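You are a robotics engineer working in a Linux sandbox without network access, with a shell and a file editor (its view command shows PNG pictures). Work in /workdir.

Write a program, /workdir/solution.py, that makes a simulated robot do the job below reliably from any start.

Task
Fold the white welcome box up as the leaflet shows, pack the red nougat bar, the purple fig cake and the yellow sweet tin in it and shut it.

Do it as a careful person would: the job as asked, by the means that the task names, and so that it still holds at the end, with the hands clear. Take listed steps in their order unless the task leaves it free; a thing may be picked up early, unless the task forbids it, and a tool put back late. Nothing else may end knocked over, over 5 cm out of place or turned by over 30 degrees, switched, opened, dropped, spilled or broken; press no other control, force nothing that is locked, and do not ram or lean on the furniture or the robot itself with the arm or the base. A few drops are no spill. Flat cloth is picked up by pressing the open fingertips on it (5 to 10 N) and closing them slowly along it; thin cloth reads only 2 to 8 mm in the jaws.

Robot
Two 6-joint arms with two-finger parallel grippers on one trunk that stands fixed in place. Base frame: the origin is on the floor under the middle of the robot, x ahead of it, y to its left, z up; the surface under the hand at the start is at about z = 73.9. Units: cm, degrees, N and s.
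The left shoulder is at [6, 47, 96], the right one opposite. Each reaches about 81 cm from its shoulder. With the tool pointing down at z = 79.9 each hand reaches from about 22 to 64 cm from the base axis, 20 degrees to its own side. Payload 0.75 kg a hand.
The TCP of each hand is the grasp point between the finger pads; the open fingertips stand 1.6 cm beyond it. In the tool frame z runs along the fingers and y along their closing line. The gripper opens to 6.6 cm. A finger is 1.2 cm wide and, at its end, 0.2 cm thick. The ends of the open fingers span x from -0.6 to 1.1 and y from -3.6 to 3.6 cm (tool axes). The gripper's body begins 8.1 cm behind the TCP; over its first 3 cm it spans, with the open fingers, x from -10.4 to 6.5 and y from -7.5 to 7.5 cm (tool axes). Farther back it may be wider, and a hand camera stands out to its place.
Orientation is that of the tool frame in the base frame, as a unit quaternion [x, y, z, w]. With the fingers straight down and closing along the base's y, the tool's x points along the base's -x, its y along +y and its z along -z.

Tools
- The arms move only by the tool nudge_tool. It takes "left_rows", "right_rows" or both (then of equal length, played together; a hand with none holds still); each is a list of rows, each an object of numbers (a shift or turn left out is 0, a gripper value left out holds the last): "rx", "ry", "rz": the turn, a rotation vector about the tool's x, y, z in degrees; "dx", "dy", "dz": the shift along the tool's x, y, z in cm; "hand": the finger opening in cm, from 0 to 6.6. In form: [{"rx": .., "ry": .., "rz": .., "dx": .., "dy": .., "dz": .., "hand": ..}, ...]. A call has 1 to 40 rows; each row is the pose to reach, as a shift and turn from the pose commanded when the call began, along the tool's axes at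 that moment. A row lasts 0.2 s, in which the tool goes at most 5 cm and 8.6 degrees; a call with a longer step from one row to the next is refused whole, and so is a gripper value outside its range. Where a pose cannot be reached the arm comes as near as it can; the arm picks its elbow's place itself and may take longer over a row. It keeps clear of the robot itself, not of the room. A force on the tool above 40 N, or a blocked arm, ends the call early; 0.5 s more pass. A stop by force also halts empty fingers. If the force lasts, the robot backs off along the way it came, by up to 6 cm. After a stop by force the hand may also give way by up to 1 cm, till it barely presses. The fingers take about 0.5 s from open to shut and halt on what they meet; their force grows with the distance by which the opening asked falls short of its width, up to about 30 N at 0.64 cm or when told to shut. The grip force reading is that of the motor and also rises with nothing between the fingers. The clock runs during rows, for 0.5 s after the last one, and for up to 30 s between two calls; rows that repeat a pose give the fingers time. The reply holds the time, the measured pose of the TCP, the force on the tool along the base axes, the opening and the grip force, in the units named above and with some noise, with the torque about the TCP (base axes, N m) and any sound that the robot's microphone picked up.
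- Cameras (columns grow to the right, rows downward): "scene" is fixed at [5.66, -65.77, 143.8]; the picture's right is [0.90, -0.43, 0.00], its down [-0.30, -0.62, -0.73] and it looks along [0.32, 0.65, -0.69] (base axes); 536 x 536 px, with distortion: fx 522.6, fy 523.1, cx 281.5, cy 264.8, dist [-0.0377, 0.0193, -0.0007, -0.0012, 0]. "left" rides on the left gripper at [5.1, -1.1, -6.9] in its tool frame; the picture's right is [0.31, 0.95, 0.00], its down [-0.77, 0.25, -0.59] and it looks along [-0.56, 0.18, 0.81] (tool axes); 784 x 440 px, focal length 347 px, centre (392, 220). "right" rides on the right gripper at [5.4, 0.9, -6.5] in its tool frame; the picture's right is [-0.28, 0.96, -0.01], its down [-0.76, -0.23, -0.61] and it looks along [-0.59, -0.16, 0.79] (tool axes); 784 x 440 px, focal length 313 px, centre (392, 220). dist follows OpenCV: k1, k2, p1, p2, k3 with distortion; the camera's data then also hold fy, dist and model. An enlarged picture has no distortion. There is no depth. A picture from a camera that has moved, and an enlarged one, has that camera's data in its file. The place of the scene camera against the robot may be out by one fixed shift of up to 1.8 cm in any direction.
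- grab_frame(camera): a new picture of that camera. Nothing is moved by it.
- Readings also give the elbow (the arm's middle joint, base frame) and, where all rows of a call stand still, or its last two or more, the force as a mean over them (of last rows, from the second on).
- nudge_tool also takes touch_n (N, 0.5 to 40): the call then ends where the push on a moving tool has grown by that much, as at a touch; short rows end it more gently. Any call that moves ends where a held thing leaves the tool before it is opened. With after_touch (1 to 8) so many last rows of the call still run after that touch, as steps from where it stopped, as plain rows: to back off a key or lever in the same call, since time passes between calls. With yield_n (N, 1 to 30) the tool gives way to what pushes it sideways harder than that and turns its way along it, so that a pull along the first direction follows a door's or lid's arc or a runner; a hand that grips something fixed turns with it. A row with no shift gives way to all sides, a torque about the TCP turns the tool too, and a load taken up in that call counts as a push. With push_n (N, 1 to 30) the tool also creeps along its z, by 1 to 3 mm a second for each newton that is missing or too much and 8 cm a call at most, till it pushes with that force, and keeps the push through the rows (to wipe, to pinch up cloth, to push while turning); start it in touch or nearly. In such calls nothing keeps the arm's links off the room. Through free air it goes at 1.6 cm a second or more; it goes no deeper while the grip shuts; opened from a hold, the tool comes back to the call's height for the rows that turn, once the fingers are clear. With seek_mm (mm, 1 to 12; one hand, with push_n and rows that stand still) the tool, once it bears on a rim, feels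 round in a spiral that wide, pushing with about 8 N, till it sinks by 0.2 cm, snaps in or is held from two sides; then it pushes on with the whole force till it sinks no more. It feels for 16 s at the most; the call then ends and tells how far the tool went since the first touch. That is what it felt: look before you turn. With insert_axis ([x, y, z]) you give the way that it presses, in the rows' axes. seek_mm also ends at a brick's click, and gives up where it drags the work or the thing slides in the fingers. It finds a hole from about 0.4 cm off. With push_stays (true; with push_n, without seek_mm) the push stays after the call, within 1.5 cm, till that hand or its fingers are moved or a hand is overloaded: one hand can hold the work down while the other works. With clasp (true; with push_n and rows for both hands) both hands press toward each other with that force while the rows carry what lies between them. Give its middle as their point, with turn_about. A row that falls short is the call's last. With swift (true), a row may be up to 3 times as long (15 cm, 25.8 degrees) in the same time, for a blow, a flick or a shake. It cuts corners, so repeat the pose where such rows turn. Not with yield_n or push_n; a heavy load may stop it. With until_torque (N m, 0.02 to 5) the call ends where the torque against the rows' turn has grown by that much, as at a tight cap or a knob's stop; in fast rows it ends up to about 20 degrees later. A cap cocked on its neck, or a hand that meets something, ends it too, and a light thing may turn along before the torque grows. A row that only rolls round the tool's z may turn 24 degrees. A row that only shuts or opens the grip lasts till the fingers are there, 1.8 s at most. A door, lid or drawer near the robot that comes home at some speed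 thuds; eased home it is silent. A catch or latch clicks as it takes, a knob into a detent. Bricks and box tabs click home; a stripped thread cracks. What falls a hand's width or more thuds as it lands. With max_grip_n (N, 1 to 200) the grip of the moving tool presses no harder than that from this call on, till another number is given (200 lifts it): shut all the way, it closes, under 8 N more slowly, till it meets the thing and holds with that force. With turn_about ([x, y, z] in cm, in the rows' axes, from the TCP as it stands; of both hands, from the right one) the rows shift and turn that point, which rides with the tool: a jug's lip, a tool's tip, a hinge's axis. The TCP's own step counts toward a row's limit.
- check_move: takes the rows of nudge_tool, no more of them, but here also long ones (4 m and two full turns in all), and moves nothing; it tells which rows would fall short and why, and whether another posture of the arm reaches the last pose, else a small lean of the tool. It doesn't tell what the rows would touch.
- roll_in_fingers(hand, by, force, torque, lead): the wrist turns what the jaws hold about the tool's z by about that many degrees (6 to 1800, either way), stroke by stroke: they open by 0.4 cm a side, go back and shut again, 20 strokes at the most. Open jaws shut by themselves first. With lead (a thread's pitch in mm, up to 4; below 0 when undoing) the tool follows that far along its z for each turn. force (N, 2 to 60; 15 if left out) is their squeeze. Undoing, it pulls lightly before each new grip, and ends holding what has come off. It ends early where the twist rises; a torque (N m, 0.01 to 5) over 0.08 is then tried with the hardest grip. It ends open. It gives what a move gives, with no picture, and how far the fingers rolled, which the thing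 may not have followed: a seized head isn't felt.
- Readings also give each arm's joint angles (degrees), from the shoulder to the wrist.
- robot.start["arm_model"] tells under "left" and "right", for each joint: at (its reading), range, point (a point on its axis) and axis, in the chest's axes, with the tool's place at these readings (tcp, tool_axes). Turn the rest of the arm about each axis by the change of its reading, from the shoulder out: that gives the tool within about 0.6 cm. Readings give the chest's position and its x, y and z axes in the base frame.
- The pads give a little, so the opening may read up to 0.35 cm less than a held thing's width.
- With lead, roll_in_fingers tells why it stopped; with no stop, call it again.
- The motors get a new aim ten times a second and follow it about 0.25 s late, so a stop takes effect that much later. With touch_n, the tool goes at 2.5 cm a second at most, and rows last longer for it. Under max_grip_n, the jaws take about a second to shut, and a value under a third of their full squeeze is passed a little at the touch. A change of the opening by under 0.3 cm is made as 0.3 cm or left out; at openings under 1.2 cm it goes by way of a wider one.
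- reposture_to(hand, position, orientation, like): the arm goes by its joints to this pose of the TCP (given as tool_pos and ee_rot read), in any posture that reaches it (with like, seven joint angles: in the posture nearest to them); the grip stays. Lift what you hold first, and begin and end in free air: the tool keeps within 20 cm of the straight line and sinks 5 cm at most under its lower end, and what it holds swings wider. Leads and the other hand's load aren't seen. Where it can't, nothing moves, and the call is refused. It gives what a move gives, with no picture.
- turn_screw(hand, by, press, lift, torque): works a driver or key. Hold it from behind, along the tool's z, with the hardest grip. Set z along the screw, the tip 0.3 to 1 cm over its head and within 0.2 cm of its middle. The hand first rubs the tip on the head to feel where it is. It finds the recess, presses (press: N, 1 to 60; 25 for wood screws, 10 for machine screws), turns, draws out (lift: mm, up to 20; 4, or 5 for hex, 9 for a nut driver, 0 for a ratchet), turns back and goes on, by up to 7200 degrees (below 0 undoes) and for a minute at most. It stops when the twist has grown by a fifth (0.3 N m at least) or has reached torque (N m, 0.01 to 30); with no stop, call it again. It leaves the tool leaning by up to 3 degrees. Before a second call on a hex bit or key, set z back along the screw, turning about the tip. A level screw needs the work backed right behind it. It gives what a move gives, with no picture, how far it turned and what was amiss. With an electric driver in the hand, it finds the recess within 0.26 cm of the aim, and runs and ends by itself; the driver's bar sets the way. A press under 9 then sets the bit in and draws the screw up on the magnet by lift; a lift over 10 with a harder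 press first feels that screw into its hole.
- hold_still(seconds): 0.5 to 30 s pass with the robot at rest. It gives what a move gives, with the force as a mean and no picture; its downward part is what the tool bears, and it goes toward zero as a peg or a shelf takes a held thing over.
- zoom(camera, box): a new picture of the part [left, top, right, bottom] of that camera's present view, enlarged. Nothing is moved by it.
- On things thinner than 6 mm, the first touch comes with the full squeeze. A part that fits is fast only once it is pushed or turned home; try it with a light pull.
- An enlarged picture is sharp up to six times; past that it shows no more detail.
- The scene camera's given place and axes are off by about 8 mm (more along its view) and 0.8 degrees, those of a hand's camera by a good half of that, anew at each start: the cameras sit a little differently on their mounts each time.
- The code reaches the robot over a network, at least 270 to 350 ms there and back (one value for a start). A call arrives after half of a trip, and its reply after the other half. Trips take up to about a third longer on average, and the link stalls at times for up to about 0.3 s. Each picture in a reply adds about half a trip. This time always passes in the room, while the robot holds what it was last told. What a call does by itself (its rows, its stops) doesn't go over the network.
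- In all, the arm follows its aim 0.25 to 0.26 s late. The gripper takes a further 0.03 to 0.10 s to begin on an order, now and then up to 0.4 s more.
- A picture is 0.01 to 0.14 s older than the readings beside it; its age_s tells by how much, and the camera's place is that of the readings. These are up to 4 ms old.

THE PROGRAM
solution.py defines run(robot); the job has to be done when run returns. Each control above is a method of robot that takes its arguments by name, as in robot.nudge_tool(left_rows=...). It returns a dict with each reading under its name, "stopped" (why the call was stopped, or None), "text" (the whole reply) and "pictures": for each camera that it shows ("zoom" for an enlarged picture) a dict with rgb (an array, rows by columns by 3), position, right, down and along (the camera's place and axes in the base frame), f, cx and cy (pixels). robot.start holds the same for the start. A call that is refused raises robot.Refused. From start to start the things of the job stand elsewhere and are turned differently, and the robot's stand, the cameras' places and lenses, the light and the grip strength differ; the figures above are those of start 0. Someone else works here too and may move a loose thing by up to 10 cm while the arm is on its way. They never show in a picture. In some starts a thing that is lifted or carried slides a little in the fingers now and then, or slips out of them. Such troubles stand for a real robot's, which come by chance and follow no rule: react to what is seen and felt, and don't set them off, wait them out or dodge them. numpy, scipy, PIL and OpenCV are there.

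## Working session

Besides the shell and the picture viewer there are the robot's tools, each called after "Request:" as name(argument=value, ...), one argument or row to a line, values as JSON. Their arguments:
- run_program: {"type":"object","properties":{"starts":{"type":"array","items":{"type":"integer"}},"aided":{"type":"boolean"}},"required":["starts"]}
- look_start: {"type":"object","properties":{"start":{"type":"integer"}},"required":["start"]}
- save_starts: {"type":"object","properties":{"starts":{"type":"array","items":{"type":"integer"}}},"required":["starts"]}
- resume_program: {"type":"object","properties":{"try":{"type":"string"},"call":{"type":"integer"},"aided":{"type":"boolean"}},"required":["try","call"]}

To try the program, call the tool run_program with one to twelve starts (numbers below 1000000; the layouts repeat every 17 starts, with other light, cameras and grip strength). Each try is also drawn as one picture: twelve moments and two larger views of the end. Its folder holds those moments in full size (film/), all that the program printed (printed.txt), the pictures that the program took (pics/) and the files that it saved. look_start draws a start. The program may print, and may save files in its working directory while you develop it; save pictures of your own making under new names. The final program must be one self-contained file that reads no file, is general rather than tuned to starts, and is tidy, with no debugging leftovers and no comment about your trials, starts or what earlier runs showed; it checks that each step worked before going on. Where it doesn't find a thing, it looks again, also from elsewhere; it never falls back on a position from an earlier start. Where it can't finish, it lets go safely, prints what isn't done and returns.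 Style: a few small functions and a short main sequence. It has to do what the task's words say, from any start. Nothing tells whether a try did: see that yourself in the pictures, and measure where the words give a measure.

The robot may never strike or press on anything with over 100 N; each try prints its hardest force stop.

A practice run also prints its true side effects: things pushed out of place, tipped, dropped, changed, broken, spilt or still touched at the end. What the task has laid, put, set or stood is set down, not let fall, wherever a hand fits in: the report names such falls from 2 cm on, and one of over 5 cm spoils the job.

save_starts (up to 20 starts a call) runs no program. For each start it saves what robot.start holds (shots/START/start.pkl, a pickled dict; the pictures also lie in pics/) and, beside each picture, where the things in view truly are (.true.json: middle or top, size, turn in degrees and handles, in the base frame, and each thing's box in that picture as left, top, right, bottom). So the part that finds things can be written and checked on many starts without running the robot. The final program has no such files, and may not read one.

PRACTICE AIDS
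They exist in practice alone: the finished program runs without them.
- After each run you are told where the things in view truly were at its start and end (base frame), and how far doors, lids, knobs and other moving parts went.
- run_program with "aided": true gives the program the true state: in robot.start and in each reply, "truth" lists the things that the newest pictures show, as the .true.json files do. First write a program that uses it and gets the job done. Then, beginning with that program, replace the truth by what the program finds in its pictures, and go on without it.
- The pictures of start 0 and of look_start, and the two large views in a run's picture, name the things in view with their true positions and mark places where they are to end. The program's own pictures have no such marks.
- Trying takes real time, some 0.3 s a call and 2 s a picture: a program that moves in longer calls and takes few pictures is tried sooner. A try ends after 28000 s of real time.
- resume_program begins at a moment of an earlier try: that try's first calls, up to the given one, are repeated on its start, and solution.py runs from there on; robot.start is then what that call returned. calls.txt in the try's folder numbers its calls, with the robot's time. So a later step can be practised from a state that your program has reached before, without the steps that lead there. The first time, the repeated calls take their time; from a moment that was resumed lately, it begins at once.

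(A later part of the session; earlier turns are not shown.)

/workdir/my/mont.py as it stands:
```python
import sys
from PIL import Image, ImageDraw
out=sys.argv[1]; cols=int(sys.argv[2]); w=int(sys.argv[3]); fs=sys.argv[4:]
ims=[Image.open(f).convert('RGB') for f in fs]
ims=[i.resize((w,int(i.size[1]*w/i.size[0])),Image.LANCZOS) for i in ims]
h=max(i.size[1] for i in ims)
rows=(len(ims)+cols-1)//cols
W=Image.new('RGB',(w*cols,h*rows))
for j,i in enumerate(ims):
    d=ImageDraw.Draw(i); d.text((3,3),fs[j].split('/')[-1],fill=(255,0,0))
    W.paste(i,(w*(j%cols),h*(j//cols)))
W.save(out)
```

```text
truly, parts that move: white welcome box right side turns from 90 (shut) to 0 (open) degrees: -0 at the start, -0 to 123.5 on the way, 89.7 at the end; white welcome box front wall turns from 90 (shut) to 0 (open) degrees: -0 at the start, -0.2 to 90.6 on the way, 89.5 at the end; white welcome box right front ear turns from 90 (shut) to 0 (open) degrees: -0 at the start, -1.4 to 163 on the way, 89.6 at the end; white welcome box wall top turns from 90 (shut) to 0 (open) degrees: -0 at the start, -0.1 to 91.6 on the way, 85.5 at the end; white welcome box left side turns from 90 (shut) to 0 (open) degrees: -0 at the start, -0.1 to 140.6 on the way, 89.7 at the end; white welcome box back wall turns from 90 (shut) to 0 (open) degrees: -0 at the start, -9.1 to 90.5 on the way, 87.7 at the end; white welcome box inner wall turns from 90 (shut) to 0 (open) degrees: -0 at the start, -0 to 101.7 on the way, 93.7 at the end; white welcome box right back ear turns from 90 (shut) to 0 (open) degrees: 0 at the start, 0 to 160.9 on the way, 89.5 at the end
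The box is folded, packed and shut.

start 403: the program ran to its end; ended at 1777 s after 670 calls; force stops 0; side effects: none; picture: runs/091_start403/film.png
truly, at the start (base frame, cm): white welcome box middle [37.6, -17.7, 74.7], turned -161.0 degrees; red nougat bar middle [29.0, 7.2, 75.5], turned 150.0 degrees; white welcome box inside top [37.6, -17.9, 74.9], turned -161.0 degrees; purple fig cake middle [39.2, 16.2, 75.6], turned 117.0 degrees; yellow sweet tin middle [53.0, 2.8, 75.6], turned -72.0 degrees; white welcome box inner wall middle [32.0, -1.7, 74.7], turned to -0.0 degrees (shut 90.0, open 0.0); white welcome box wall top middle [33.0, -4.4, 74.7], turned to -0.0 degrees (shut 90.0, open 0.0); white welcome box front wall middle [33.9, -7.1, 74.7], turned to -0.0 degrees (shut 90.0, open 0.0); white welcome box left front ear middle [44.0, -3.6, 74.7], turned to -0.0 degrees (shut 90.0, open 0.0); white welcome box right side middle [27.4, -21.2, 74.7], turned to -0.0 degrees (shut 90.0, open 0.0); white welcome box back wall middle [41.2, -28.3, 74.7], turned to -0.0 degrees (shut 90.0, open 0.0); white welcome box right back ear middle [31.1, -31.8, 74.7], turned to 0.0 degrees (shut 90.0, open 0.0); white welcome box right front ear middle [23.8, -10.6, 74.7], turned to -0.0 degrees (shut 90.0, open 0.0); tennis ball middle [55.2, 20.8, 78.3], turned 43.0 degrees; white welcome box left side middle [47.7, -14.2, 74.7], turned to -0.0 degrees (shut 90.0, open 0.0); white welcome box left back ear middle [51.3, -24.8, 74.7], turned to 0.0 degrees (shut 90.0, open 0.0)
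truly, at the end (base frame, cm): white welcome box wall top middle [35.7, 10.2, 79.8], turned to 86.0 degrees (shut 90.0, open 0.0); white welcome box front wall middle [35.7, 10.6, 77.3], turned to 89.5 degrees (shut 90.0, open 0.0); white welcome box inner wall middle [35.8, 9.9, 77.3], turned to 93.2 degrees (shut 90.0, open 0.0); white welcome box lid middle [36.0, 1.2, 79.5], turned to 94.6 degrees (shut 90.0, open 0.0); white welcome box right side middle [27.9, 1.6, 77.3], turned to 89.7 degrees (shut 90.0, open 0.0); white welcome box right lid wing middle [28.5, 1.2, 77.5], turned to 95.8 degrees (shut 90.0, open 0.0); white welcome box left lid wing middle [43.5, 1.7, 77.5], turned to 95.6 degrees (shut 90.0, open 0.0); white welcome box left side middle [44.2, 2.2, 77.3], turned to 89.7 degrees (shut 90.0, open 0.0); tennis ball middle [55.2, 20.8, 78.3], turned 43.0 degrees; blue trinket dish middle [55.2, 20.8, 75.6], turned -137.0 degrees; white welcome box back wall middle [36.3, -6.9, 77.3], turned to 87.7 degrees (shut 90.0, open 0.0); box leaflet middle [69.2, -36.8, 87.8], turned -84.0 degrees
truly, parts that move: white welcome box inner wall turns from 90 (shut) to 0 (open) degrees: -0 at the start, -0.1 to 100 on the way, 93.2 at the end; white welcome box wall top turns from 90 (shut) to 0 (open) degrees: -0 at the start, -0.1 to 97.2 on the way, 86 at the end; white welcome box front wall turns from 90 (shut) to 0 (open) degrees: -0 at the start, -0.2 to 90.6 on the way, 89.5 at the end; white welcome box left front ear turns from 90 (shut) to 0 (open) degrees: -0 at the start, -10 to 162.5 on the way, 89.6 at the end; white welcome box right side turns from 90 (shut) to 0 (open) degrees: -0 at the start, -0.1 to 140.7 on the way, 89.7 at the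 end; white welcome box back wall turns from 90 (shut) to 0 (open) degrees: -0 at the start, -9.5 to 90.5 on the way, 87.7 at the end; white welcome box right back ear turns from 90 (shut) to 0 (open) degrees: 0 at the start, -12.9 to 160.2 on the way, 89.5 at the end; white welcome box right front ear turns from 90 (shut) to 0 (open) degrees: -0 at the start, -11.8 to 165.6 on the way, 89.6 at the end
The box is folded, packed and shut.

start 404: the program ran to its end; ended at 1803 s after 669 calls; force stops 0; side effects: none; picture: runs/091_start404/film.png
truly, at the start (base frame, cm): white welcome box middle [35.5, -1.2, 73.8], turned 162.0 degrees; red nougat bar middle [27.0, 32.7, 74.6], turned -117.0 degrees; white welcome box inside top [35.5, -1.4, 74.0], turned 162.0 degrees; purple fig cake middle [40.6, 32.0, 74.7], turned 62.0 degrees; yellow sweet tin middle [41.3, 21.5, 74.7], turned -151.0 degrees; white welcome box right side middle [25.3, 2.0, 73.8], turned to -0.0 degrees (shut 90.0, open 0.0); white welcome box right back ear middle [21.9, -8.6, 73.8], turned to 0.0 degrees (shut 90.0, open 0.0); white welcome box back wall middle [32.1, -11.9, 73.8], turned to -0.0 degrees (shut 90.0, open 0.0); white welcome box right front ear middle [28.8, 12.8, 73.8], turned to -0.0 degrees (shut 90.0, open 0.0); white welcome box front wall middle [39.0, 9.4, 73.8], turned to -0.0 degrees (shut 90.0, open 0.0); white welcome box wall top middle [39.9, 12.2, 73.8], turned to -0.0 degrees (shut 90.0, open 0.0); white welcome box left side middle [45.7, -4.5, 73.8], turned to -0.0 degrees (shut 90.0, open 0.0); white welcome box inner wall middle [40.7, 14.9, 73.8], turned to -0.0 degrees (shut 90.0, open 0.0); white welcome box left back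 ear middle [42.3, -15.2, 73.8], turned to 0.0 degrees (shut 90.0, open 0.0); white welcome box left front ear middle [49.2, 6.2, 73.8], turned to -0.0 degrees (shut 90.0, open 0.0); white welcome box right lid wing middle [19.5, -19.5, 73.8], turned to 0.0 degrees (shut 90.0, open 0.0)
truly, at the end (base frame, cm): white welcome box wall top middle [35.9, 10.9, 78.9], turned to 86.3 degrees (shut 90.0, open 0.0); white welcome box front wall middle [35.9, 11.2, 76.4], turned to 89.5 degrees (shut 90.0, open 0.0); white welcome box inner wall middle [35.9, 10.5, 76.4], turned to 92.9 degrees (shut 90.0, open 0.0); white welcome box lid middle [36.3, 1.9, 78.6], turned to 94.6 degrees (shut 90.0, open 0.0); white welcome box right side middle [28.1, 2.2, 76.4], turned to 89.6 degrees (shut 90.0, open 0.0); white welcome box right lid wing middle [28.7, 1.8, 76.6], turned to 95.0 degrees (shut 90.0, open 0.0); white welcome box left lid wing middle [43.8, 2.4, 76.6], turned to 94.7 degrees (shut 90.0, open 0.0); white welcome box left side middle [44.4, 2.9, 76.4], turned to 89.7 degrees (shut 90.0, open 0.0); box leaflet middle [59.9, -24.3, 86.9], turned -90.0 degrees; white welcome box back wall middle [36.6, -6.2, 76.4], turned to 87.7 degrees (shut 90.0, open 0.0); tennis ball middle [60.7, 6.3, 77.4], turned 91.0 degrees; blue trinket dish middle [60.7, 6.3, 74.7], turned -89.0 degrees
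truly, parts that move: white welcome box right side turns from 90 (shut) to 0 (open) degrees: -0 at the start, -0.5 to 126.2 on the way, 89.6 at the end; white welcome box right back ear turns from 90 (shut) to 0 (open) degrees: 0 at the start, 0 to 161.3 on the way, 89.5 at the end; white welcome box back wall turns from 90 (shut) to 0 (open) degrees: -0 at the start, -8.4 to 90.5 on the way, 87.7 at the end; white welcome box right front ear turns from 90 (shut) to 0 (open) degrees: -0 at the start, -0.9 to 160.2 on the way, 89.6 at the end; white welcome box front wall turns from 90 (shut) to 0 (open) degrees: -0 at the start, -0 to 90.6 on the way, 89.5 at the end; white welcome box wall top turns from 90 (shut) to 0 (open) degrees: -0 at the start, -0.1 to 97 on the way, 86.3 at the end; white welcome box left side turns from 90 (shut) to 0 (open) degrees: -0 at the start, -0 to 139.3 on the way, 89.7 at the end; white welcome box inner wall turns from 90 (shut) to 0 (open) degrees: -0 at the start, -0.3 to 106.3 on the way, 92.9 at the end
The box is folded, packed and shut.

start 405: the program ran to its end; ended at 1749 s after 635 calls; force stops 0; side effects: none; picture: runs/091_start405/film.png
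truly, at the start (base frame, cm): white welcome box middle [41.1, -13.3, 74.8], turned 177.0 degrees; red nougat bar middle [31.3, 13.0, 75.6], turned -54.0 degrees; white welcome box inside top [41.1, -13.5, 74.9], turned 177.0 degrees; purple fig cake middle [41.3, 27.5, 75.6], turned -84.0 degrees; yellow sweet tin middle [38.0, 14.3, 75.6], turned -48.0 degrees; white welcome box right front ear middle [31.0, -1.6, 74.8], turned to -0.0 degrees (shut 90.0, open 0.0); white welcome box right side middle [30.4, -12.8, 74.8], turned to -0.0 degrees (shut 90.0, open 0.0); white welcome box front wall middle [41.7, -2.1, 74.8], turned to -0.0 degrees (shut 90.0, open 0.0); white welcome box wall top middle [41.9, 0.8, 74.8], turned to -0.0 degrees (shut 90.0, open 0.0); white welcome box inner wall middle [42.0, 3.6, 74.8], turned to -0.0 degrees (shut 90.0, open 0.0); tennis ball middle [58.7, 14.5, 78.3], turned 79.0 degrees; white welcome box right back ear middle [29.9, -23.9, 74.8], turned to 0.0 degrees (shut 90.0, open 0.0); white welcome box left front ear middle [52.4, -2.6, 74.8], turned to -0.0 degrees (shut 90.0, open 0.0); blue trinket dish middle [58.7, 14.5, 75.6], turned -101.0 degrees; white welcome box left side middle [51.8, -13.9, 74.8], turned to -0.0 degrees (shut 90.0, open 0.0); white welcome box back wall middle [40.6, -24.5, 74.8], turned to -0.0 degrees (shut 90.0, open 0.0)
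truly, at the end (base frame, cm): white welcome box middle [36.3, 2.5, 74.8], turned -177.0 degrees; white welcome box wall top middle [35.9, 10.8, 79.9], turned to 87.6 degrees (shut 90.0, open 0.0); white welcome box front wall middle [35.9, 11.1, 77.3], turned to 89.4 degrees (shut 90.0, open 0.0); white welcome box lid middle [36.4, 1.8, 79.5], turned to 94.6 degrees (shut 90.0, open 0.0); white welcome box right side middle [28.2, 2.1, 77.3], turned to 91.0 degrees (shut 90.0, open 0.0); white welcome box right lid wing middle [28.8, 1.7, 77.6], turned to 95.7 degrees (shut 90.0, open 0.0); white welcome box left lid wing middle [43.9, 2.4, 77.6], turned to 95.0 degrees (shut 90.0, open 0.0); white welcome box left side middle [44.5, 2.9, 77.3], turned to 89.6 degrees (shut 90.0, open 0.0); tennis ball middle [58.7, 14.5, 78.3], turned 79.0 degrees; white welcome box back wall middle [36.7, -6.3, 77.3], turned to 87.7 degrees (shut 90.0, open 0.0); blue trinket dish middle [58.7, 14.5, 75.6], turned -101.0 degrees
truly, parts that move: white welcome box right front ear turns from 90 (shut) to 0 (open) degrees: -0 at the start, -18.6 to 155.8 on the way, 89.6 at the end; white welcome box right side turns from 90 (shut) to 0 (open) degrees: -0 at the start, -0.2 to 143.4 on the way, 91 at the end; white welcome box front wall turns from 90 (shut) to 0 (open) degrees: -0 at the start, -0.4 to 90.6 on the way, 89.4 at the end; white welcome box wall top turns from 90 (shut) to 0 (open) degrees: -0 at the start, -0.1 to 97.7 on the way, 87.6 at the end; white welcome box inner wall turns from 90 (shut) to 0 (open) degrees: -0 at the start, -0 to 99.9 on the way, 91.6 at the end; white welcome box right back ear turns from 90 (shut) to 0 (open) degrees: 0 at the start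, -20.3 to 159.5 on the way, 89.5 at the end; white welcome box left front ear turns from 90 (shut) to 0 (open) degrees: -0 at the start, -10.2 to 162.4 on the way, 89.6 at the end; white welcome box left side turns from 90 (shut) to 0 (open) degrees: -0 at the start, -0.4 to 139.6 on the way, 89.6 at the end
The box is folded, packed and shut.

start 406: the program ran to its end; ended at 2043 s after 758 calls; force stops 0; side effects: none; picture: runs/091_start406/film.png
truly, at the start (base frame, cm): white welcome box middle [37.6, -12.6, 74.0], turned 165.0 degrees; red nougat bar middle [30.0, 9.7, 74.8], turned -117.0 degrees; white welcome box inside top [37.5, -12.8, 74.1], turned 165.0 degrees; purple fig cake middle [37.6, 25.2, 74.8], turned 17.0 degrees; yellow sweet tin middle [42.6, 13.5, 74.8], turned -154.0 degrees; white welcome box right side middle [27.2, -9.9, 74.0], turned to -0.0 degrees (shut 90.0, open 0.0); white welcome box front wall middle [40.5, -1.8, 74.0], turned to -0.0 degrees (shut 90.0, open 0.0); white welcome box right front ear middle [30.1, 1.0, 74.0], turned to -0.0 degrees (shut 90.0, open 0.0); white welcome box wall top middle [41.2, 1.0, 74.0], turned to -0.0 degrees (shut 90.0, open 0.0); white welcome box back wall middle [34.7, -23.5, 74.0], turned to 0.0 degrees (shut 90.0, open 0.0); white welcome box left side middle [47.9, -15.4, 74.0], turned to -0.0 degrees (shut 90.0, open 0.0); white welcome box right back ear middle [24.4, -20.7, 74.0], turned to 0.0 degrees (shut 90.0, open 0.0); white welcome box inner wall middle [41.9, 3.8, 74.0], turned to 0.0 degrees (shut 90.0, open 0.0); white welcome box left front ear middle [50.8, -4.5, 74.0], turned to -0.0 degrees (shut 90.0, open 0.0); white welcome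 box left back ear middle [45.1, -26.2, 74.0], turned to 0.0 degrees (shut 90.0, open 0.0); white welcome box lid middle [32.0, -33.8, 74.0], turned to 0.0 degrees (shut 90.0, open 0.0)
truly, at the end (base frame, cm): white welcome box inside top [36.8, 1.9, 74.1], turned -177.0 degrees; white welcome box wall top middle [36.4, 10.4, 79.1], turned to 85.4 degrees (shut 90.0, open 0.0); white welcome box front wall middle [36.4, 10.8, 76.6], turned to 89.5 degrees (shut 90.0, open 0.0); white welcome box inner wall middle [36.4, 10.1, 76.6], turned to 93.7 degrees (shut 90.0, open 0.0); white welcome box lid flap middle [36.5, 9.6, 76.3], turned to 85.1 degrees (shut 90.0, open 0.0); white welcome box lid middle [36.9, 1.4, 78.8], turned to 94.6 degrees (shut 90.0, open 0.0); white welcome box right lid wing middle [29.6, 1.3, 76.8], turned to 102.5 degrees (shut 90.0, open 0.0); white welcome box right side middle [28.7, 1.7, 76.6], turned to 90.2 degrees (shut 90.0, open 0.0); white welcome box left lid wing middle [44.4, 2.0, 76.8], turned to 93.8 degrees (shut 90.0, open 0.0); white welcome box left side middle [45.0, 2.5, 76.6], turned to 89.7 degrees (shut 90.0, open 0.0); tennis ball middle [57.1, 21.0, 77.5], turned 131.0 degrees; blue trinket dish middle [57.1, 21.0, 74.8], turned -49.0 degrees; box leaflet middle [67.3, -30.9, 87.1], turned -105.0 degrees; white welcome box back wall middle [37.3, -6.6, 76.6], turned to 87.7 degrees (shut 90.0, open 0.0)
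truly, parts that move: white welcome box right side turns from 90 (shut) to 0 (open) degrees: -0 at the start, -0 to 129.7 on the way, 90.2 at the end; white welcome box front wall turns from 90 (shut) to 0 (open) degrees: -0 at the start, -0.1 to 90.6 on the way, 89.5 at the end; white welcome box right front ear turns from 90 (shut) to 0 (open) degrees: -0 at the start, -1.3 to 161.1 on the way, 89.6 at the end; white welcome box wall top turns from 90 (shut) to 0 (open) degrees: -0 at the start, -0.1 to 96.9 on the way, 85.4 at the end; white welcome box back wall turns from 90 (shut) to 0 (open) degrees: 0 at the start, -9 to 90.5 on the way, 87.7 at the end; white welcome box left side turns from 90 (shut) to 0 (open) degrees: -0 at the start, -2.3 to 138.6 on the way, 89.7 at the end; white welcome box right back ear turns from 90 (shut) to 0 (open) degrees: 0 at the start, -2.7 to 163.2 on the way, 89.5 at the end; white welcome box inner wall turns from 90 (shut) to 0 (open) degrees: 0 at the start, 0 to 100.2 on the way, 93.7 at the end
The box is folded, packed and shut.

start 407: the program ran to its end; ended at 1689 s after 627 calls; force stops 0; side effects: none; picture: runs/091_start407/film.png
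truly, at the start (base frame, cm): white welcome box middle [31.9, -10.9, 75.1], turned -179.0 degrees; red nougat bar middle [56.6, 4.9, 75.9], turned 102.0 degrees; white welcome box inside top [31.9, -11.0, 75.2], turned -179.0 degrees; purple fig cake middle [45.5, 15.8, 75.9], turned 77.0 degrees; yellow sweet tin middle [33.1, 29.1, 75.9], turned -43.0 degrees; white welcome box right side middle [21.2, -11.0, 75.1], turned to -0.0 degrees (shut 90.0, open 0.0); white welcome box front wall middle [31.8, 0.4, 75.1], turned to -0.0 degrees (shut 90.0, open 0.0); white welcome box right front ear middle [21.1, 0.3, 75.1], turned to -0.0 degrees (shut 90.0, open 0.0); white welcome box wall top middle [31.7, 3.3, 75.1], turned to -0.0 degrees (shut 90.0, open 0.0); white welcome box inner wall middle [31.7, 6.1, 75.1], turned to -0.0 degrees (shut 90.0, open 0.0); white welcome box back wall middle [32.1, -22.1, 75.1], turned to -0.0 degrees (shut 90.0, open 0.0); white welcome box left side middle [42.6, -10.7, 75.1], turned to -0.0 degrees (shut 90.0, open 0.0); white welcome box right back ear middle [21.4, -22.2, 75.1], turned to 0.0 degrees (shut 90.0, open 0.0); white welcome box left front ear middle [42.5, 0.5, 75.1], turned to -0.0 degrees (shut 90.0, open 0.0); tennis ball middle [66.1, 17.3, 78.6], turned 153.0 degrees; white welcome box left back ear middle [42.8, -21.9, 75.1], turned to 0.0 degrees (shut 90.0, open 0.0)
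truly, at the end (base frame, cm): white welcome box wall top middle [36.2, 10.3, 80.2], turned to 88.1 degrees (shut 90.0, open 0.0); white welcome box front wall middle [36.2, 10.6, 77.7], turned to 89.4 degrees (shut 90.0, open 0.0); white welcome box inner wall middle [36.2, 9.9, 77.7], turned to 91.1 degrees (shut 90.0, open 0.0); white welcome box lid middle [36.3, 1.3, 79.9], turned to 94.6 degrees (shut 90.0, open 0.0); white welcome box right side middle [28.2, 1.8, 77.7], turned to 90.0 degrees (shut 90.0, open 0.0); white welcome box right lid wing middle [28.8, 1.4, 77.9], turned to 94.0 degrees (shut 90.0, open 0.0); white welcome box left lid wing middle [43.9, 1.6, 77.9], turned to 94.7 degrees (shut 90.0, open 0.0); white welcome box left side middle [44.5, 2.1, 77.7], turned to 89.7 degrees (shut 90.0, open 0.0); white welcome box back wall middle [36.5, -6.8, 77.7], turned to 87.7 degrees (shut 90.0, open 0.0); box leaflet middle [67.9, -23.4, 88.2], turned -92.0 degrees; tennis ball middle [66.1, 17.3, 78.6], turned 153.0 degrees; blue trinket dish middle [66.1, 17.3, 75.9], turned -27.0 degrees
truly, parts that move: white welcome box right side turns from 90 (shut) to 0 (open) degrees: -0 at the start, -0 to 132.1 on the way, 90 at the end; white welcome box front wall turns from 90 (shut) to 0 (open) degrees: -0 at the start, -0.5 to 90.5 on the way, 89.4 at the end; white welcome box right front ear turns from 90 (shut) to 0 (open) degrees: -0 at the start, -1.3 to 162.4 on the way, 89.6 at the end; white welcome box wall top turns from 90 (shut) to 0 (open) degrees: -0 at the start, -0.1 to 97 on the way, 88.1 at the end; white welcome box inner wall turns from 90 (shut) to 0 (open) degrees: -0 at the start, -0 to 99.7 on the way, 91.1 at the end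; white welcome box back wall turns from 90 (shut) to 0 (open) degrees: -0 at the start, -9.4 to 90.5 on the way, 87.7 at the end; white welcome box left side turns from 90 (shut) to 0 (open) degrees: -0 at the start, -0.2 to 140.2 on the way, 89.7 at the end; white welcome box right back ear turns from 90 (shut) to 0 (open) degrees: 0 at the start, 0 to 152.1 on the way, 89.5 at the end
The box is folded, packed and shut.

start 408: the program ran to its end; ended at 1896 s after 713 calls; force stops 0; side effects: none; picture: runs/091_start408/film.png
truly, at the start (base frame, cm): white welcome box middle [29.3, -5.9, 74.0], turned 151.0 degrees; red nougat bar middle [33.3, 34.6, 74.8], turned -46.0 degrees; white welcome box inside top [29.2, -6.1, 74.1], turned 151.0 degrees; purple fig cake middle [49.8, 8.0, 74.8], turned -93.0 degrees; yellow sweet tin middle [39.7, 20.4, 74.8], turned 60.0 degrees; white welcome box front wall middle [34.7, 3.9, 74.0], turned to -0.0 degrees (shut 90.0, open 0.0); white welcome box wall top middle [36.1, 6.5, 74.0], turned to -0.0 degrees (shut 90.0, open 0.0); white welcome box left front ear middle [44.1, -1.2, 74.0], turned to -0.0 degrees (shut 90.0, open 0.0); white welcome box inner wall middle [37.5, 8.9, 74.0], turned to -0.0 degrees (shut 90.0, open 0.0); white welcome box left side middle [38.7, -11.1, 74.0], turned to -0.0 degrees (shut 90.0, open 0.0); white welcome box right front ear middle [25.3, 9.1, 74.0], turned to -0.0 degrees (shut 90.0, open 0.0); tennis ball middle [57.2, 23.2, 77.5], turned 145.0 degrees; white welcome box back wall middle [23.9, -15.8, 74.0], turned to -0.0 degrees (shut 90.0, open 0.0); white welcome box left back ear middle [33.3, -20.9, 74.0], turned to 0.0 degrees (shut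 90.0, open 0.0); blue trinket dish middle [57.2, 23.2, 74.8], turned -35.0 degrees; white welcome box lid middle [18.7, -25.1, 74.0], turned to 0.0 degrees (shut 90.0, open 0.0)
truly, at the end (base frame, cm): white welcome box middle [38.0, 3.7, 74.0], turned 179.0 degrees; white welcome box wall top middle [38.2, 12.1, 79.1], turned to 86.6 degrees (shut 90.0, open 0.0); white welcome box front wall middle [38.2, 12.4, 76.5], turned to 89.5 degrees (shut 90.0, open 0.0); white welcome box inner wall middle [38.2, 11.7, 76.6], turned to 92.6 degrees (shut 90.0, open 0.0); white welcome box lid middle [37.9, 3.0, 78.7], turned to 94.6 degrees (shut 90.0, open 0.0); white welcome box right side middle [29.9, 3.9, 76.5], turned to 90.7 degrees (shut 90.0, open 0.0); white welcome box right lid wing middle [30.4, 3.4, 76.7], turned to 93.7 degrees (shut 90.0, open 0.0); white welcome box left side middle [46.1, 3.5, 76.5], turned to 89.7 degrees (shut 90.0, open 0.0); tennis ball middle [57.2, 23.2, 77.5], turned 145.0 degrees; box leaflet middle [64.1, -22.2, 87.1], turned -98.0 degrees; blue trinket dish middle [57.2, 23.2, 74.8], turned -35.0 degrees; white welcome box back wall middle [37.7, -5.1, 76.5], turned to 87.7 degrees (shut 90.0, open 0.0)
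truly, parts that move: white welcome box front wall turns from 90 (shut) to 0 (open) degrees: -0 at the start, -0.1 to 90.6 on the way, 89.5 at the end; white welcome box wall top turns from 90 (shut) to 0 (open) degrees: -0 at the start, -0.1 to 97.3 on the way, 86.6 at the end; white welcome box left front ear turns from 90 (shut) to 0 (open) degrees: -0 at the start, -8.1 to 162.3 on the way, 89.6 at the end; white welcome box inner wall turns from 90 (shut) to 0 (open) degrees: -0 at the start, -0 to 99.8 on the way, 92.6 at the end; white welcome box left side turns from 90 (shut) to 0 (open) degrees: -0 at the start, -0.1 to 140.4 on the way, 89.7 at the end; white welcome box right front ear turns from 90 (shut) to 0 (open) degrees: -0 at the start, -8.1 to 162.3 on the way, 89.6 at the end; white welcome box back wall turns from 90 (shut) to 0 (open) degrees: -0 at the start, -9.1 to 90.5 on the way, 87.7 at the end; white welcome box left back ear turns from 90 (shut) to 0 (open) degrees: 0 at the start, -8.7 to 160.6 on the way, 89.5 at the end
The box is folded, packed and shut.

start 409: the program ran to its end; ended at 265 s after 129 calls; force stops 0; side effects: none; picture: runs/091_start409/film.png
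truly, at the start (base frame, cm): white welcome box middle [40.7, -24.0, 74.0], turned 162.0 degrees; red nougat bar middle [38.0, 25.9, 74.8], turned -131.0 degrees; white welcome box inside top [40.7, -24.1, 74.2], turned 162.0 degrees; purple fig cake middle [44.0, 9.7, 74.9], turned 175.0 degrees; yellow sweet tin middle [32.3, 7.5, 74.9], turned 10.0 degrees; white welcome box right side middle [30.5, -20.8, 74.0], turned to -0.0 degrees (shut 90.0, open 0.0); white welcome box back wall middle [37.3, -34.7, 74.0], turned to -0.0 degrees (shut 90.0, open 0.0); white welcome box left side middle [50.9, -27.2, 74.0], turned to -0.0 degrees (shut 90.0, open 0.0); white welcome box front wall middle [44.1, -13.3, 74.0], turned to -0.0 degrees (shut 90.0, open 0.0); white welcome box right back ear middle [27.1, -31.4, 74.0], turned to 0.0 degrees (shut 90.0, open 0.0); white welcome box wall top middle [45.0, -10.5, 74.0], turned to -0.0 degrees (shut 90.0, open 0.0); white welcome box left back ear middle [47.5, -37.9, 74.0], turned to 0.0 degrees (shut 90.0, open 0.0); white welcome box right front ear middle [33.9, -10.0, 74.0], turned to -0.0 degrees (shut 90.0, open 0.0); white welcome box left front ear middle [54.3, -16.5, 74.0], turned to -0.0 degrees (shut 90.0, open 0.0); white welcome box inner wall middle [45.8, -7.8, 74.0], turned to -0.0 degrees (shut 90.0, open 0.0); white welcome box lid middle [34.1, -44.9, 74.0], turned to 0.0 degrees (shut 90.0, open 0.0)
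truly, at the end (base frame, cm): white welcome box middle [40.7, -24.0, 74.0], turned 162.0 degrees; red nougat bar middle [38.0, 25.9, 74.8], turned -131.0 degrees; white welcome box inside top [40.7, -24.1, 74.2], turned 162.0 degrees; purple fig cake middle [44.0, 9.7, 74.9], turned 175.0 degrees; yellow sweet tin middle [32.3, 7.5, 74.9], turned 10.0 degrees; tennis ball middle [60.6, 10.1, 77.6], turned 108.0 degrees; blue trinket dish middle [60.6, 10.1, 74.9], turned -72.0 degrees; white welcome box back wall middle [37.3, -34.7, 74.0], turned to -0.0 degrees (shut 90.0, open 0.0); white welcome box right back ear middle [27.1, -31.4, 74.0], turned to 0.0 degrees (shut 90.0, open 0.0); white welcome box lid middle [34.1, -44.9, 74.0], turned to 0.0 degrees (shut 90.0, open 0.0); white welcome box right lid wing middle [24.8, -42.3, 74.0], turned to 0.0 degrees (shut 90.0, open 0.0); white welcome box right side middle [30.5, -20.8, 74.0], turned to -0.0 degrees (shut 90.0, open 0.0); white welcome box left back ear middle [47.5, -37.9, 74.0], turned to 0.0 degrees (shut 90.0, open 0.0); white welcome box left lid wing middle [43.2, -48.1, 74.0], turned to 0.0 degrees (shut 90.0, open 0.0); white welcome box lid flap middle [31.0, -54.7, 74.0], turned to 0.0 degrees (shut 90.0, open 0.0); white welcome box inner wall middle [45.8, -7.8, 74.0], turned to -0.0 degrees (shut 90.0, open 0.0)
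truly, parts that move: white welcome box right side turns from 90 (shut) to 0 (open) degrees: -0 at the start, -0 to -0 on the way, -0 at the end; white welcome box back wall turns from 90 (shut) to 0 (open) degrees: -0 at the start, -0 to -0 on the way, -0 at the end; white welcome box left side turns from 90 (shut) to 0 (open) degrees: -0 at the start, -0 to -0 on the way, -0 at the end; white welcome box front wall turns from 90 (shut) to 0 (open) degrees: -0 at the start, -0 to -0 on the way, -0 at the end; white welcome box right back ear turns from 90 (shut) to 0 (open) degrees: 0 at the start, 0 to 0 on the way, 0 at the end; white welcome box wall top turns from 90 (shut) to 0 (open) degrees: -0 at the start, -0 to -0 on the way, -0 at the end; white welcome box left back ear turns from 90 (shut) to 0 (open) degrees: 0 at the start, 0 to 0 on the way, 0 at the end; white welcome box right front ear turns from 90 (shut) to 0 (open) degrees: -0 at the start, -0 to -0 on the way, -0 at the end
Stopped, as the sweets cannot be set aside. Not done: fold the sides up, fold the ears in, roll the front wall over, fold the wings and the flap in, raise the back wall and the lid, pack the sweets, shut the lid

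start 410: the program ran to its end; ended at 1956 s after 728 calls; force stops 0; side effects: none; picture: runs/091_start410/film.png
truly, at the start (base frame, cm): white welcome box middle [43.4, -11.6, 73.6], turned 155.0 degrees; red nougat bar middle [33.3, 12.5, 74.4], turned -111.0 degrees; white welcome box inside top [43.3, -11.8, 73.8], turned 155.0 degrees; purple fig cake middle [47.6, 21.5, 74.5], turned 66.0 degrees; yellow sweet tin middle [40.0, 11.4, 74.5], turned 51.0 degrees; white welcome box right side middle [33.7, -7.1, 73.6], turned to -0.0 degrees (shut 90.0, open 0.0); white welcome box right back ear middle [29.0, -17.3, 73.6], turned to 0.0 degrees (shut 90.0, open 0.0); white welcome box right front ear middle [38.4, 3.1, 73.6], turned to -0.0 degrees (shut 90.0, open 0.0); white welcome box back wall middle [38.7, -21.8, 73.6], turned to -0.0 degrees (shut 90.0, open 0.0); white welcome box right lid wing middle [25.3, -27.8, 73.6], turned to 0.0 degrees (shut 90.0, open 0.0); white welcome box front wall middle [48.1, -1.4, 73.6], turned to -0.0 degrees (shut 90.0, open 0.0); white welcome box lid middle [34.2, -31.5, 73.6], turned to 0.0 degrees (shut 90.0, open 0.0); white welcome box wall top middle [49.3, 1.2, 73.6], turned to -0.0 degrees (shut 90.0, open 0.0); white welcome box inner wall middle [50.5, 3.8, 73.6], turned to -0.0 degrees (shut 90.0, open 0.0); white welcome box left side middle [53.1, -16.1, 73.6], turned to -0.0 degrees (shut 90.0, open 0.0); white welcome box left back ear middle [48.4, -26.3, 73.6], turned to 0.0 degrees (shut 90.0, open 0.0)
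truly, at the end (base frame, cm): white welcome box wall top middle [36.5, 10.6, 78.7], turned to 84.9 degrees (shut 90.0, open 0.0); white welcome box front wall middle [36.5, 10.9, 76.2], turned to 89.5 degrees (shut 90.0, open 0.0); white welcome box inner wall middle [36.5, 10.2, 76.3], turned to 94.3 degrees (shut 90.0, open 0.0); white welcome box lid middle [36.6, 1.5, 78.4], turned to 94.6 degrees (shut 90.0, open 0.0); white welcome box right side middle [28.4, 2.1, 76.2], turned to 89.6 degrees (shut 90.0, open 0.0); white welcome box right lid wing middle [29.1, 1.7, 76.4], turned to 95.3 degrees (shut 90.0, open 0.0); white welcome box left lid wing middle [44.1, 1.9, 76.4], turned to 95.6 degrees (shut 90.0, open 0.0); white welcome box left side middle [44.8, 2.3, 76.2], turned to 89.7 degrees (shut 90.0, open 0.0); white welcome box back wall middle [36.7, -6.6, 76.2], turned to 87.7 degrees (shut 90.0, open 0.0); tennis ball middle [65.9, 9.4, 77.2], turned 84.0 degrees; blue trinket dish middle [65.9, 9.4, 74.5], turned -96.0 degrees; box leaflet middle [79.1, -19.2, 86.7], turned -82.0 degrees
truly, parts that move: white welcome box right side turns from 90 (shut) to 0 (open) degrees: -0 at the start, -0 to 142.5 on the way, 89.6 at the end; white welcome box right back ear turns from 90 (shut) to 0 (open) degrees: 0 at the start, -20 to 149.2 on the way, 89.5 at the end; white welcome box right front ear turns from 90 (shut) to 0 (open) degrees: -0 at the start, -17.9 to 162.1 on the way, 89.6 at the end; white welcome box back wall turns from 90 (shut) to 0 (open) degrees: -0 at the start, -8.6 to 90.5 on the way, 87.7 at the end; white welcome box right lid wing turns from 90 (shut) to 0 (open) degrees: 0 at the start, 0 to 172 on the way, 95.3 at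 the end; white welcome box front wall turns from 90 (shut) to 0 (open) degrees: -0 at the start, -0 to 90.6 on the way, 89.5 at the end; white welcome box lid turns from 90 (shut) to 0 (open) degrees: 0 at the start, -6.1 to 94.6 on the way, 94.6 at the end; white welcome box wall top turns from 90 (shut) to 0 (open) degrees: -0 at the start, -0.1 to 97.2 on the way, 84.9 at the end
The box is folded, packed and shut.

start 411: the program ran to its end; ended at 1795 s after 657 calls; force stops 0; side effects: none; picture: runs/091_start411/film.png
truly, at the start (base frame, cm): white welcome box middle [31.2, -18.4, 73.3], turned 170.0 degrees; red nougat bar middle [22.5, 12.9, 74.1], turned 67.0 degrees; white welcome box inside top [31.2, -18.6, 73.5], turned 170.0 degrees; purple fig cake middle [37.6, 10.1, 74.2], turned 109.0 degrees; yellow sweet tin middle [40.5, 21.8, 74.2], turned 32.0 degrees; tennis ball middle [50.6, 12.6, 76.9], turned 104.0 degrees; blue trinket dish middle [50.6, 12.6, 74.2], turned -76.0 degrees; white welcome box inner wall middle [34.2, -1.7, 73.3], turned to -0.0 degrees (shut 90.0, open 0.0); white welcome box front wall middle [33.2, -7.4, 73.3], turned to -0.0 degrees (shut 90.0, open 0.0); white welcome box right side middle [20.6, -16.5, 73.3], turned to -0.0 degrees (shut 90.0, open 0.0); white welcome box left side middle [41.7, -20.3, 73.3], turned to -0.0 degrees (shut 90.0, open 0.0); white welcome box wall top middle [33.7, -4.5, 73.3], turned to -0.0 degrees (shut 90.0, open 0.0); white welcome box back wall middle [29.2, -29.4, 73.3], turned to -0.0 degrees (shut 90.0, open 0.0); white welcome box right front ear middle [22.7, -5.4, 73.3], turned to -0.0 degrees (shut 90.0, open 0.0); white welcome box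 left front ear middle [43.7, -9.3, 73.3], turned to -0.0 degrees (shut 90.0, open 0.0); white welcome box right back ear middle [18.6, -27.5, 73.3], turned to 0.0 degrees (shut 90.0, open 0.0)
truly, at the end (base frame, cm): white welcome box wall top middle [35.7, 11.1, 78.5], turned to 86.2 degrees (shut 90.0, open 0.0); white welcome box front wall middle [35.7, 11.4, 75.9], turned to 89.5 degrees (shut 90.0, open 0.0); white welcome box inner wall middle [35.7, 10.7, 76.0], turned to 93.0 degrees (shut 90.0, open 0.0); white welcome box lid middle [36.0, 2.0, 78.1], turned to 94.6 degrees (shut 90.0, open 0.0); white welcome box right side middle [27.8, 2.5, 75.9], turned to 89.7 degrees (shut 90.0, open 0.0); white welcome box right lid wing middle [28.4, 2.1, 76.1], turned to 95.1 degrees (shut 90.0, open 0.0); tennis ball middle [50.9, 12.7, 76.9], turned 107.0 degrees; box leaflet middle [60.2, -30.3, 86.4], turned -91.0 degrees; white welcome box left lid wing middle [43.4, 2.5, 76.1], turned to 97.1 degrees (shut 90.0, open 0.0); white welcome box left side middle [44.1, 2.9, 75.9], turned to 89.7 degrees (shut 90.0, open 0.0); blue trinket dish middle [51.0, 12.7, 74.2], turned -73.0 degrees; white welcome box back wall middle [36.2, -6.0, 75.9], turned to 87.7 degrees (shut 90.0, open 0.0)
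truly, parts that move: white welcome box inner wall turns from 90 (shut) to 0 (open) degrees: -0 at the start, -0 to 106.4 on the way, 93 at the end; white welcome box front wall turns from 90 (shut) to 0 (open) degrees: -0 at the start, -0 to 90.6 on the way, 89.5 at the end; white welcome box right side turns from 90 (shut) to 0 (open) degrees: -0 at the start, -0.1 to 140.5 on the way, 89.7 at the end; white welcome box left side turns from 90 (shut) to 0 (open) degrees: -0 at the start, -0 to 141.5 on the way, 89.7 at the end; white welcome box wall top turns from 90 (shut) to 0 (open) degrees: -0 at the start, -0 to 97.1 on the way, 86.2 at the end; white welcome box back wall turns from 90 (shut) to 0 (open) degrees: -0 at the start, -8.1 to 90.5 on the way, 87.7 at the end; white welcome box right front ear turns from 90 (shut) to 0 (open) degrees: -0 at the start, -13 to 162 on the way, 89.6 at the end; white welcome box left front ear turns from 90 (shut) to 0 (open) degrees: -0 at the start, -10.1 to 163 on the way, 89.6 at the end
The box is folded, packed and shut.
```

```bash
cd /workdir; cat src/g_sweets.py
```

```text
# ---------------------------------------------------------------- the sweets

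class Sweet:
    """A thing to pack: its size, the bounds of its warmth and greenness, its place in the box and where it was seen."""

    def __init__(self, name, length, width, colour, berth):
        self.name, self.length, self.width, self.colour = name, length, width, colour
        self.berth, self.at = pose(rot(z=berth[2]), [*berth[:2], HALF]), None
        self.opening = min(width + 1.8, OPEN)
        self.turns = range(0, 360, 15 if length == width else 180)
        ring = [(cos(a), sin(a)) for a in self.turns] if length == width else list(product((-1, 1), (-1, 1)))
        self.corners = np.array([(x * length / 2, y * width / 2, z) for x, y in ring for z in (0, 1.95)])

    @property
    def outline(self):
        return np.float32(apply(self.at, self.corners)[:, :2])

    def distance(self, T):
        """How far the sweet's outline is from that at another pose."""
        return norm(self.outline[:, None] - apply(T, self.corners)[:, :2], axis=2).min(1).max()

    def gap(self, T, opening):
        """How far the fingertips of a hand at some pose are from the sweet."""
        tips = apply(T, list(product((-0.6, 0.6), (-opening / 2, opening / 2), [0])))[:, :2]
        return -max(cv2.pointPolygonTest(cv2.convexHull(self.outline), tip.tolist(), True) for tip in tips)


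SWEETS = [Sweet('red nougat bar', 11, 3.8, ((0.5, -3), (3, -0.1)), (0, -3.6, 0)),
          Sweet('purple fig cake', 7, 4.8, ((-3, -3), (0.45, -0.2)), (-2.9, 2.6, 90)),
          Sweet('yellow sweet tin', 5.4, 5.4, ((0.6, 0.15), (3, 3)), (3.3, 2.3, 0))]
LOOKOUTS = [((30, 38, 36), (37, 38)), ((30, 15, 36), (35, 12)), ((41, 21, 34), (55, 16)), ((42, 38, 36), (50, 38)),
            ((28, 26, 36), (30, 26)), ((26, 8, 28), (30, -2)), ((38, 14, 28), (50, 0))]
WORK_ZONE = 25                                  # the y up to which folding needs the table


def view_from(rig, hand, eye, target, z):
    """A picture taken from a point above the table toward one on it."""
    arm = rig.arms[hand]
    camera = pose(aim(np.subtract([*target, 0], eye), [-1, 0, 0]) @ rot(z=90), eye + z * UP)
    rig.travel(hand, [camera @ inv(arm.mount) @ pose(p=arm.tip)], OPEN, z + 11)
    return rig.view(hand)


def look_for(rig, sweets, z, lookouts, at_least=1):
    """Look from one place after another until some sweets are found; returns the views."""
    missing, views = set(sweets), []
    for eye, target in lookouts:
        views.append(view_from(rig, 'left', eye, target, z))
        for sweet in SWEETS:
            T = find_sweet(views[-1], sweet, z)
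            if T is not None:
                sweet.at = shifted(T, (z - T[2, 3]) * UP)
                missing.discard(sweet)
        if not missing and len(views) >= at_least:
            return views
    raise Failed('the ' + ' and the '.join(sweet.name for sweet in missing) + ' cannot be found')


def plan_grip(arm, sweet, goals):
    """The plainest poses of the hand in which to take a sweet clear of the others and to set it down at one of some goals."""
    def workable(poses):
        return [(T, q) for T in filter(clears_trunk, poses) for q, room in [arm.posture_for([shifted(T, 8 * UP), T])] if room > 8]

    off_middle = (0, 0.9, -0.9, 1.8, -1.8) if sweet.length > sweet.width else [0]     # farther out it swings in the grip
    ways = product((0, 12, -12, 24, -24, 35, -35), (0, 10, -10), (0, 12, -12, 24, -24), off_middle, (0, 0.3, 0.6, 9))
    for lean, tilt, skew, along, crowding in sorted(ways, key=lambda way: np.abs(way) @ [1, 3, 1.5, 25, 100]):
        R = aim(-UP, [1, 0, 0]) @ rot(y=lean) @ rot(x=tilt)
        grip = pose(R, UP + R[:, 2] / R[2, 2] * (0.55 * abs(sin(lean)) + 2.8 * abs(sin(tilt)) - 0.55))
        takes = [sweet.at @ pose(rot(z=turn)) @ pose(rot(z=skew), [along, 0, 0]) @ grip for turn in sweet.turns]
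        takes = workable(T for T in takes if all(other.gap(T, sweet.opening) > 1.1 - crowding for other in SWEETS if other is not sweet))
        puts = takes and workable(goal @ pose(rot(z=turn)) @ pose(p=[along, 0, 0]) @ grip for goal in goals for turn in (0, 180))
        if puts:
            log('~grip', sweet.name, lean, tilt, skew, along, crowding)  # DEV
            take, put = min(product(takes, puts), key=lambda pair: norm(pair[0][1] - pair[1][1]))
            return take[0], put[0]
    raise Failed(f'the {sweet.name} is out of reach')


def move_sweet(rig, sweet, goals):
    """Take a sweet gently to one of some poses, unless it has moved, is missed or slips out."""
    arm, at, height = rig.arms['left'], sweet.at, sweet.at[2, 3] + 11
    take, put = plan_grip(arm, sweet, goals)
    rig.travel('left', [shifted(take, 5.5 * UP), take], OPEN, height)
    now = find_sweet(rig.view('left'), sweet, at[2, 3])
    log('take', sweet.name, at[:2, 3], now is not None and (now - at)[:3, 3], '->', put[:2, 3])  # DEV
    if now is None or sweet.distance(now) > 2.2:
        return
    take = shifted(take, np.clip((now - at)[:3, 3], [-3, -3, -0.25], [3, 3, 0.4]))
    rig.move(speed=1, left=[Key(shifted(take, 2.5 * UP), sweet.opening), take])
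    rig.move(rest=8, options={'max_grip_n': 4.5}, left=Key(take, 0))
    log('gripped', arm.width, rig.reply['left_grip_force'], (arm.tip_pose() - take)[:3, 3])  # DEV
    rig.carrying = True
    goal = min(goals, key=lambda goal: abs(goal[:3, 0] @ put[:3, 1]))
    for T, end in ((shifted(put, 0.1 * UP), goal), (take, at)):     # if the way is barred, it goes back to where it was
        with suppress(Stopped):
            if abs(arm.width - sweet.width) < 0.7:
                rig.travel('left', [shifted(T, 2 * UP), T], 0, height)
                rig.move(speed=0.6, left=T)
                sweet.at = end
            break
    rig.carrying, arm.grip, T = False, arm.width, arm.tip_pose()
    rig.move(options={'max_grip_n': 200}, left=[Key(T, arm.width + 0.9)] * 3 + [shifted(T, 6 * UP)])


def clear_table(rig, z):
    """Set those sweets aside that lie where the box is to be folded."""
    for _ in range(10):
        views = look_for(rig, SWEETS, z, LOOKOUTS, 3)
        in_the_way = [sweet for sweet in SWEETS if sweet.outline[:, 1].min() < WORK_ZONE - 1 or sweet.at[0, 3] < 26]
        if not in_the_way:
            return
        sweet, (grid, room) = in_the_way[0], bare_table(views, z)
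        room = np.minimum(np.minimum(room, grid[..., 1] - WORK_ZONE), sweet.length / 3 + 3.3)
        merit = (room - 0.02 * norm(grid[..., :2] - [33, 30], axis=2)) * (abs(grid[..., 0] - 41) < 13)
        spot = grid[np.unravel_index(merit.argmax(), merit.shape)]
        try:
            move_sweet(rig, sweet, [pose(rot(z=turn), spot) for turn in range(0, 180, 30)])
        except Stopped:
            let_go(rig)
    raise Failed('the sweets cannot be set aside')


def pack_sweet(rig, box, sweet):
    over_box, z = [((box.T[0, 3] - 4, box.T[1, 3] + 7, 24), box.T[:2, 3] + [4, 0])], box.level(-HALF)

    def stroke():
        look(rig, box, ['left'])
        move_sweet(rig, sweet, [box.T @ sweet.berth])

    def packed():
        look_for(rig, [sweet], z, over_box + LOOKOUTS)
        log('packed', sweet.name, round(sweet.distance(box.T @ sweet.berth), 2))  # DEV
        return sweet.distance(box.T @ sweet.berth) < 1.3

    look_for(rig, [sweet], z, LOOKOUTS + over_box)
    repeat(rig, stroke, packed, 8, f'the {sweet.name} is not in its place in the box')


def pack(rig, box):
    for sweet in SWEETS:
        pack_sweet(rig, box, sweet)
```

```bash
cd /workdir && ls runs/091_start409/pics/*.png | xargs -n1 basename | tr '\n' ' '; echo; ls runs/091_start401/pics/*.png | xargs -n1 basename | tr '\n' ' '; echo; cat my/lastp.py; awk '{printf "%s:%s:%s ", $1,$2,substr($4,1,2)}' runs/091_start401/calls.txt | tail -c 1700
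```

```text
000_left.png 000_right.png 000_scene.png 006_right.png 010_right.png 013_right.png 017_right.png 021_right.png 025_left.png 027_left.png 031_left.png 035_left.png 039_left.png 042_left.png 044_left.png 048_left.png 052_left.png 055_left.png 057_left.png 061_left.png 065_left.png 068_left.png 070_left.png 074_left.png 078_left.png 080_left.png 083_left.png 087_left.png 090_left.png 093_left.png 095_left.png 099_left.png 102_left.png 105_left.png 107_left.png 111_left.png 114_left.png 117_left.png 119_left.png 123_left.png 126_left.png 128_left.png 131_left.png 134_left.png 138_left.png 140_left.png 142_left.png 146_left.png 149_left.png 152_left.png 154_left.png 157_left.png 
000_left.png 000_right.png 000_scene.png 006_right.png 010_right.png 013_right.png 017_right.png 021_right.png 025_left.png 027_left.png 031_left.png 035_left.png 039_left.png 042_left.png 044_left.png 048_left.png 059_left.png 062_left.png 064_left.png 068_left.png 079_left.png 081_left.png 084_left.png 089_left.png 094_left.png 096_left.png 099_left.png 102_left.png 112_left.png 115_left.png 117_left.png 120_right.png 137_right.png 138_left.png 150_right.png 151_left.png 161_right.png 162_left.png 164_right.png 167_right.png 170_right.png 173_right.png 176_right.png 178_right.png 180_right.png 182_right.png 189_right.png 194_left.png 196_left.png 199_left.png 203_left.png 205_left.png 207_left.png 214_left.png 216_left.png 220_left.png 237_right.png 247_right.png 248_left.png 263_right.png 277_right.png 283_right.png 296_right.png 303_right.png 309_right.png 316_right.png 325_right.png 332_right.png 341_right.png 342_left.png 359_right.png 372_right.png 382_right.png 383_left.png 396_right.png 402_right.png 408_right.png 415_right.png 424_right.png 434_right.png 435_left.png 445_left.png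 446_right.png 457_right.png 458_left.png 464_right.png 475_left.png 476_right.png 486_right.png 487_left.png 493_right.png 510_left.png 511_right.png 518_right.png 545_left.png 546_right.png 557_left.png 558_right.png 565_right.png 574_right.png 583_left.png 584_right.png 592_right.png 602_right.png 613_left.png 614_right.png 622_right.png 630_right.png 639_left.png 640_right.png 648_right.png 657_left.png 658_right.png 665_right.png 675_left.png 676_right.png 685_left.png 686_right.png 706_left.png 707_right.png 709_left.png 711_left.png 713_left.png 722_left.png 724_left.png 726_left.png 729_left.png 737_left.png 739_left.png 742_left.png 744_left.png 746_left.png 748_left.png 750_left.png 752_left.png 
"""lastp.py RUN n cols width [skip]: the last pictures of a run"""
import sys,glob
from PIL import Image,ImageDraw
n,cols,w=map(int,sys.argv[2:5]); skip=int(sys.argv[5]) if len(sys.argv)>5 else 0
fs=sorted(glob.glob(sys.argv[1]+'/pics/*.png')); fs=fs[len(fs)-n-skip:len(fs)-skip]
h=w*440//784; W=Image.new('RGB',(w*cols,h*((n+cols-1)//cols)))
for j,f in enumerate(fs):
    i=Image.open(f).convert('RGB').resize((w,h)); ImageDraw.Draw(i).text((3,3),f.split('/')[-1],fill=(255,0,0),font_size=16); W.paste(i,(w*(j%cols),h*(j//cols)))
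W.save('/workdir/my/m.png')
.5:nu 568:1486.9:gr 569:1490.8:nu 570:1492.9:nu 571:1497.9:nu 572:1503.0:nu 573:1505.3:nu 574:1509.3:nu 575:1510.9:nu 576:1513.8:nu 577:1514.1:gr 578:1514.6:gr 579:1520.0:nu 580:1522.2:nu 581:1524.7:nu 582:1526.0:nu 583:1527.8:nu 584:1529.5:nu 585:1529.8:gr 586:1533.7:nu 587:1535.8:nu 588:1541.9:nu 589:1547.3:nu 590:1549.6:nu 591:1553.6:nu 592:1555.2:nu 593:1558.1:nu 594:1558.4:gr 595:1558.9:gr 596:1564.4:nu 597:1566.7:nu 598:1570.9:nu 599:1572.2:nu 600:1574.0:nu 601:1575.9:nu 602:1576.2:gr 603:1580.2:nu 604:1582.8:nu 605:1590.3:nu 606:1597.4:nu 607:1599.6:nu 608:1603.6:nu 609:1605.3:nu 610:1608.1:nu 611:1608.4:gr 612:1609.0:gr 613:1614.4:nu 614:1616.6:nu 615:1620.1:nu 616:1621.3:nu 617:1623.6:nu 618:1627.6:nu 619:1629.3:nu 620:1631.1:nu 621:1631.5:gr 622:1632.0:gr 623:1637.8:nu 624:1640.9:nu 625:1643.7:nu 626:1645.8:nu 627:1649.2:nu 628:1652.3:nu 629:1655.0:nu 630:1657.2:nu 631:1660.9:nu 632:1665.5:nu 633:1671.0:nu 634:1673.5:nu 635:1677.3:nu 636:1680.3:nu 637:1682.5:nu 638:1685.9:nu 639:1689.0:nu 640:1691.2:nu 641:1691.5:gr 642:1692.1:gr 643:1698.8:nu 644:1699.2:gr 645:1703.3:nu 646:1703.7:gr 647:1708.5:nu 648:1708.8:gr 649:1711.5:nu 650:1715.2:nu 651:1720.5:nu 652:1722.3:nu 653:1724.6:nu 654:1728.3:nu 655:1731.5:nu 656:1733.2:nu 657:1733.5:gr 658:1737.2:nu 659:1737.6:gr 660:1741.7:nu 661:1742.0:gr 662:1747.5:nu 663:1750.9:nu 664:1751.2:gr 665:1753.9:nu 666:1757.8:nu 667:1763.5:nu 668:1765.3:nu 669:1767.6:nu 670:1771.3:nu 671:1773.5:nu 672:1773.9:gr 673:1777.6:nu 674:1778.0:gr 675:1780.9:nu 676:1781.2:gr 677:1783.7:nu 678:1784.1:gr 679:1786.8:nu 680:1787.2:gr 681:1789.9:nu 682:1790.2:gr 683:1793.2:nu 684:1793.5:gr 685:1796.0:nu 686:1796.4:gr 687:1800.0:nu 688:1803.0:nu 
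```

```bash
cd /workdir && P=runs/091_start409/pics; python3 my/mont.py my/m.png 2 700 $P/039_left.png $P/042_left.png $P/044_left.png $P/048_left.png; P=runs/091_start401/pics; python3 my/mont.py my/m2.png 3 520 $P/112_left.png $P/709_left.png $P/711_left.png $P/713_left.png $P/722_left.png $P/724_left.png $P/726_left.png $P/729_left.png $P/737_left.png $P/739_left.png $P/742_left.png $P/750_left.png
```

```text
(no output)
```

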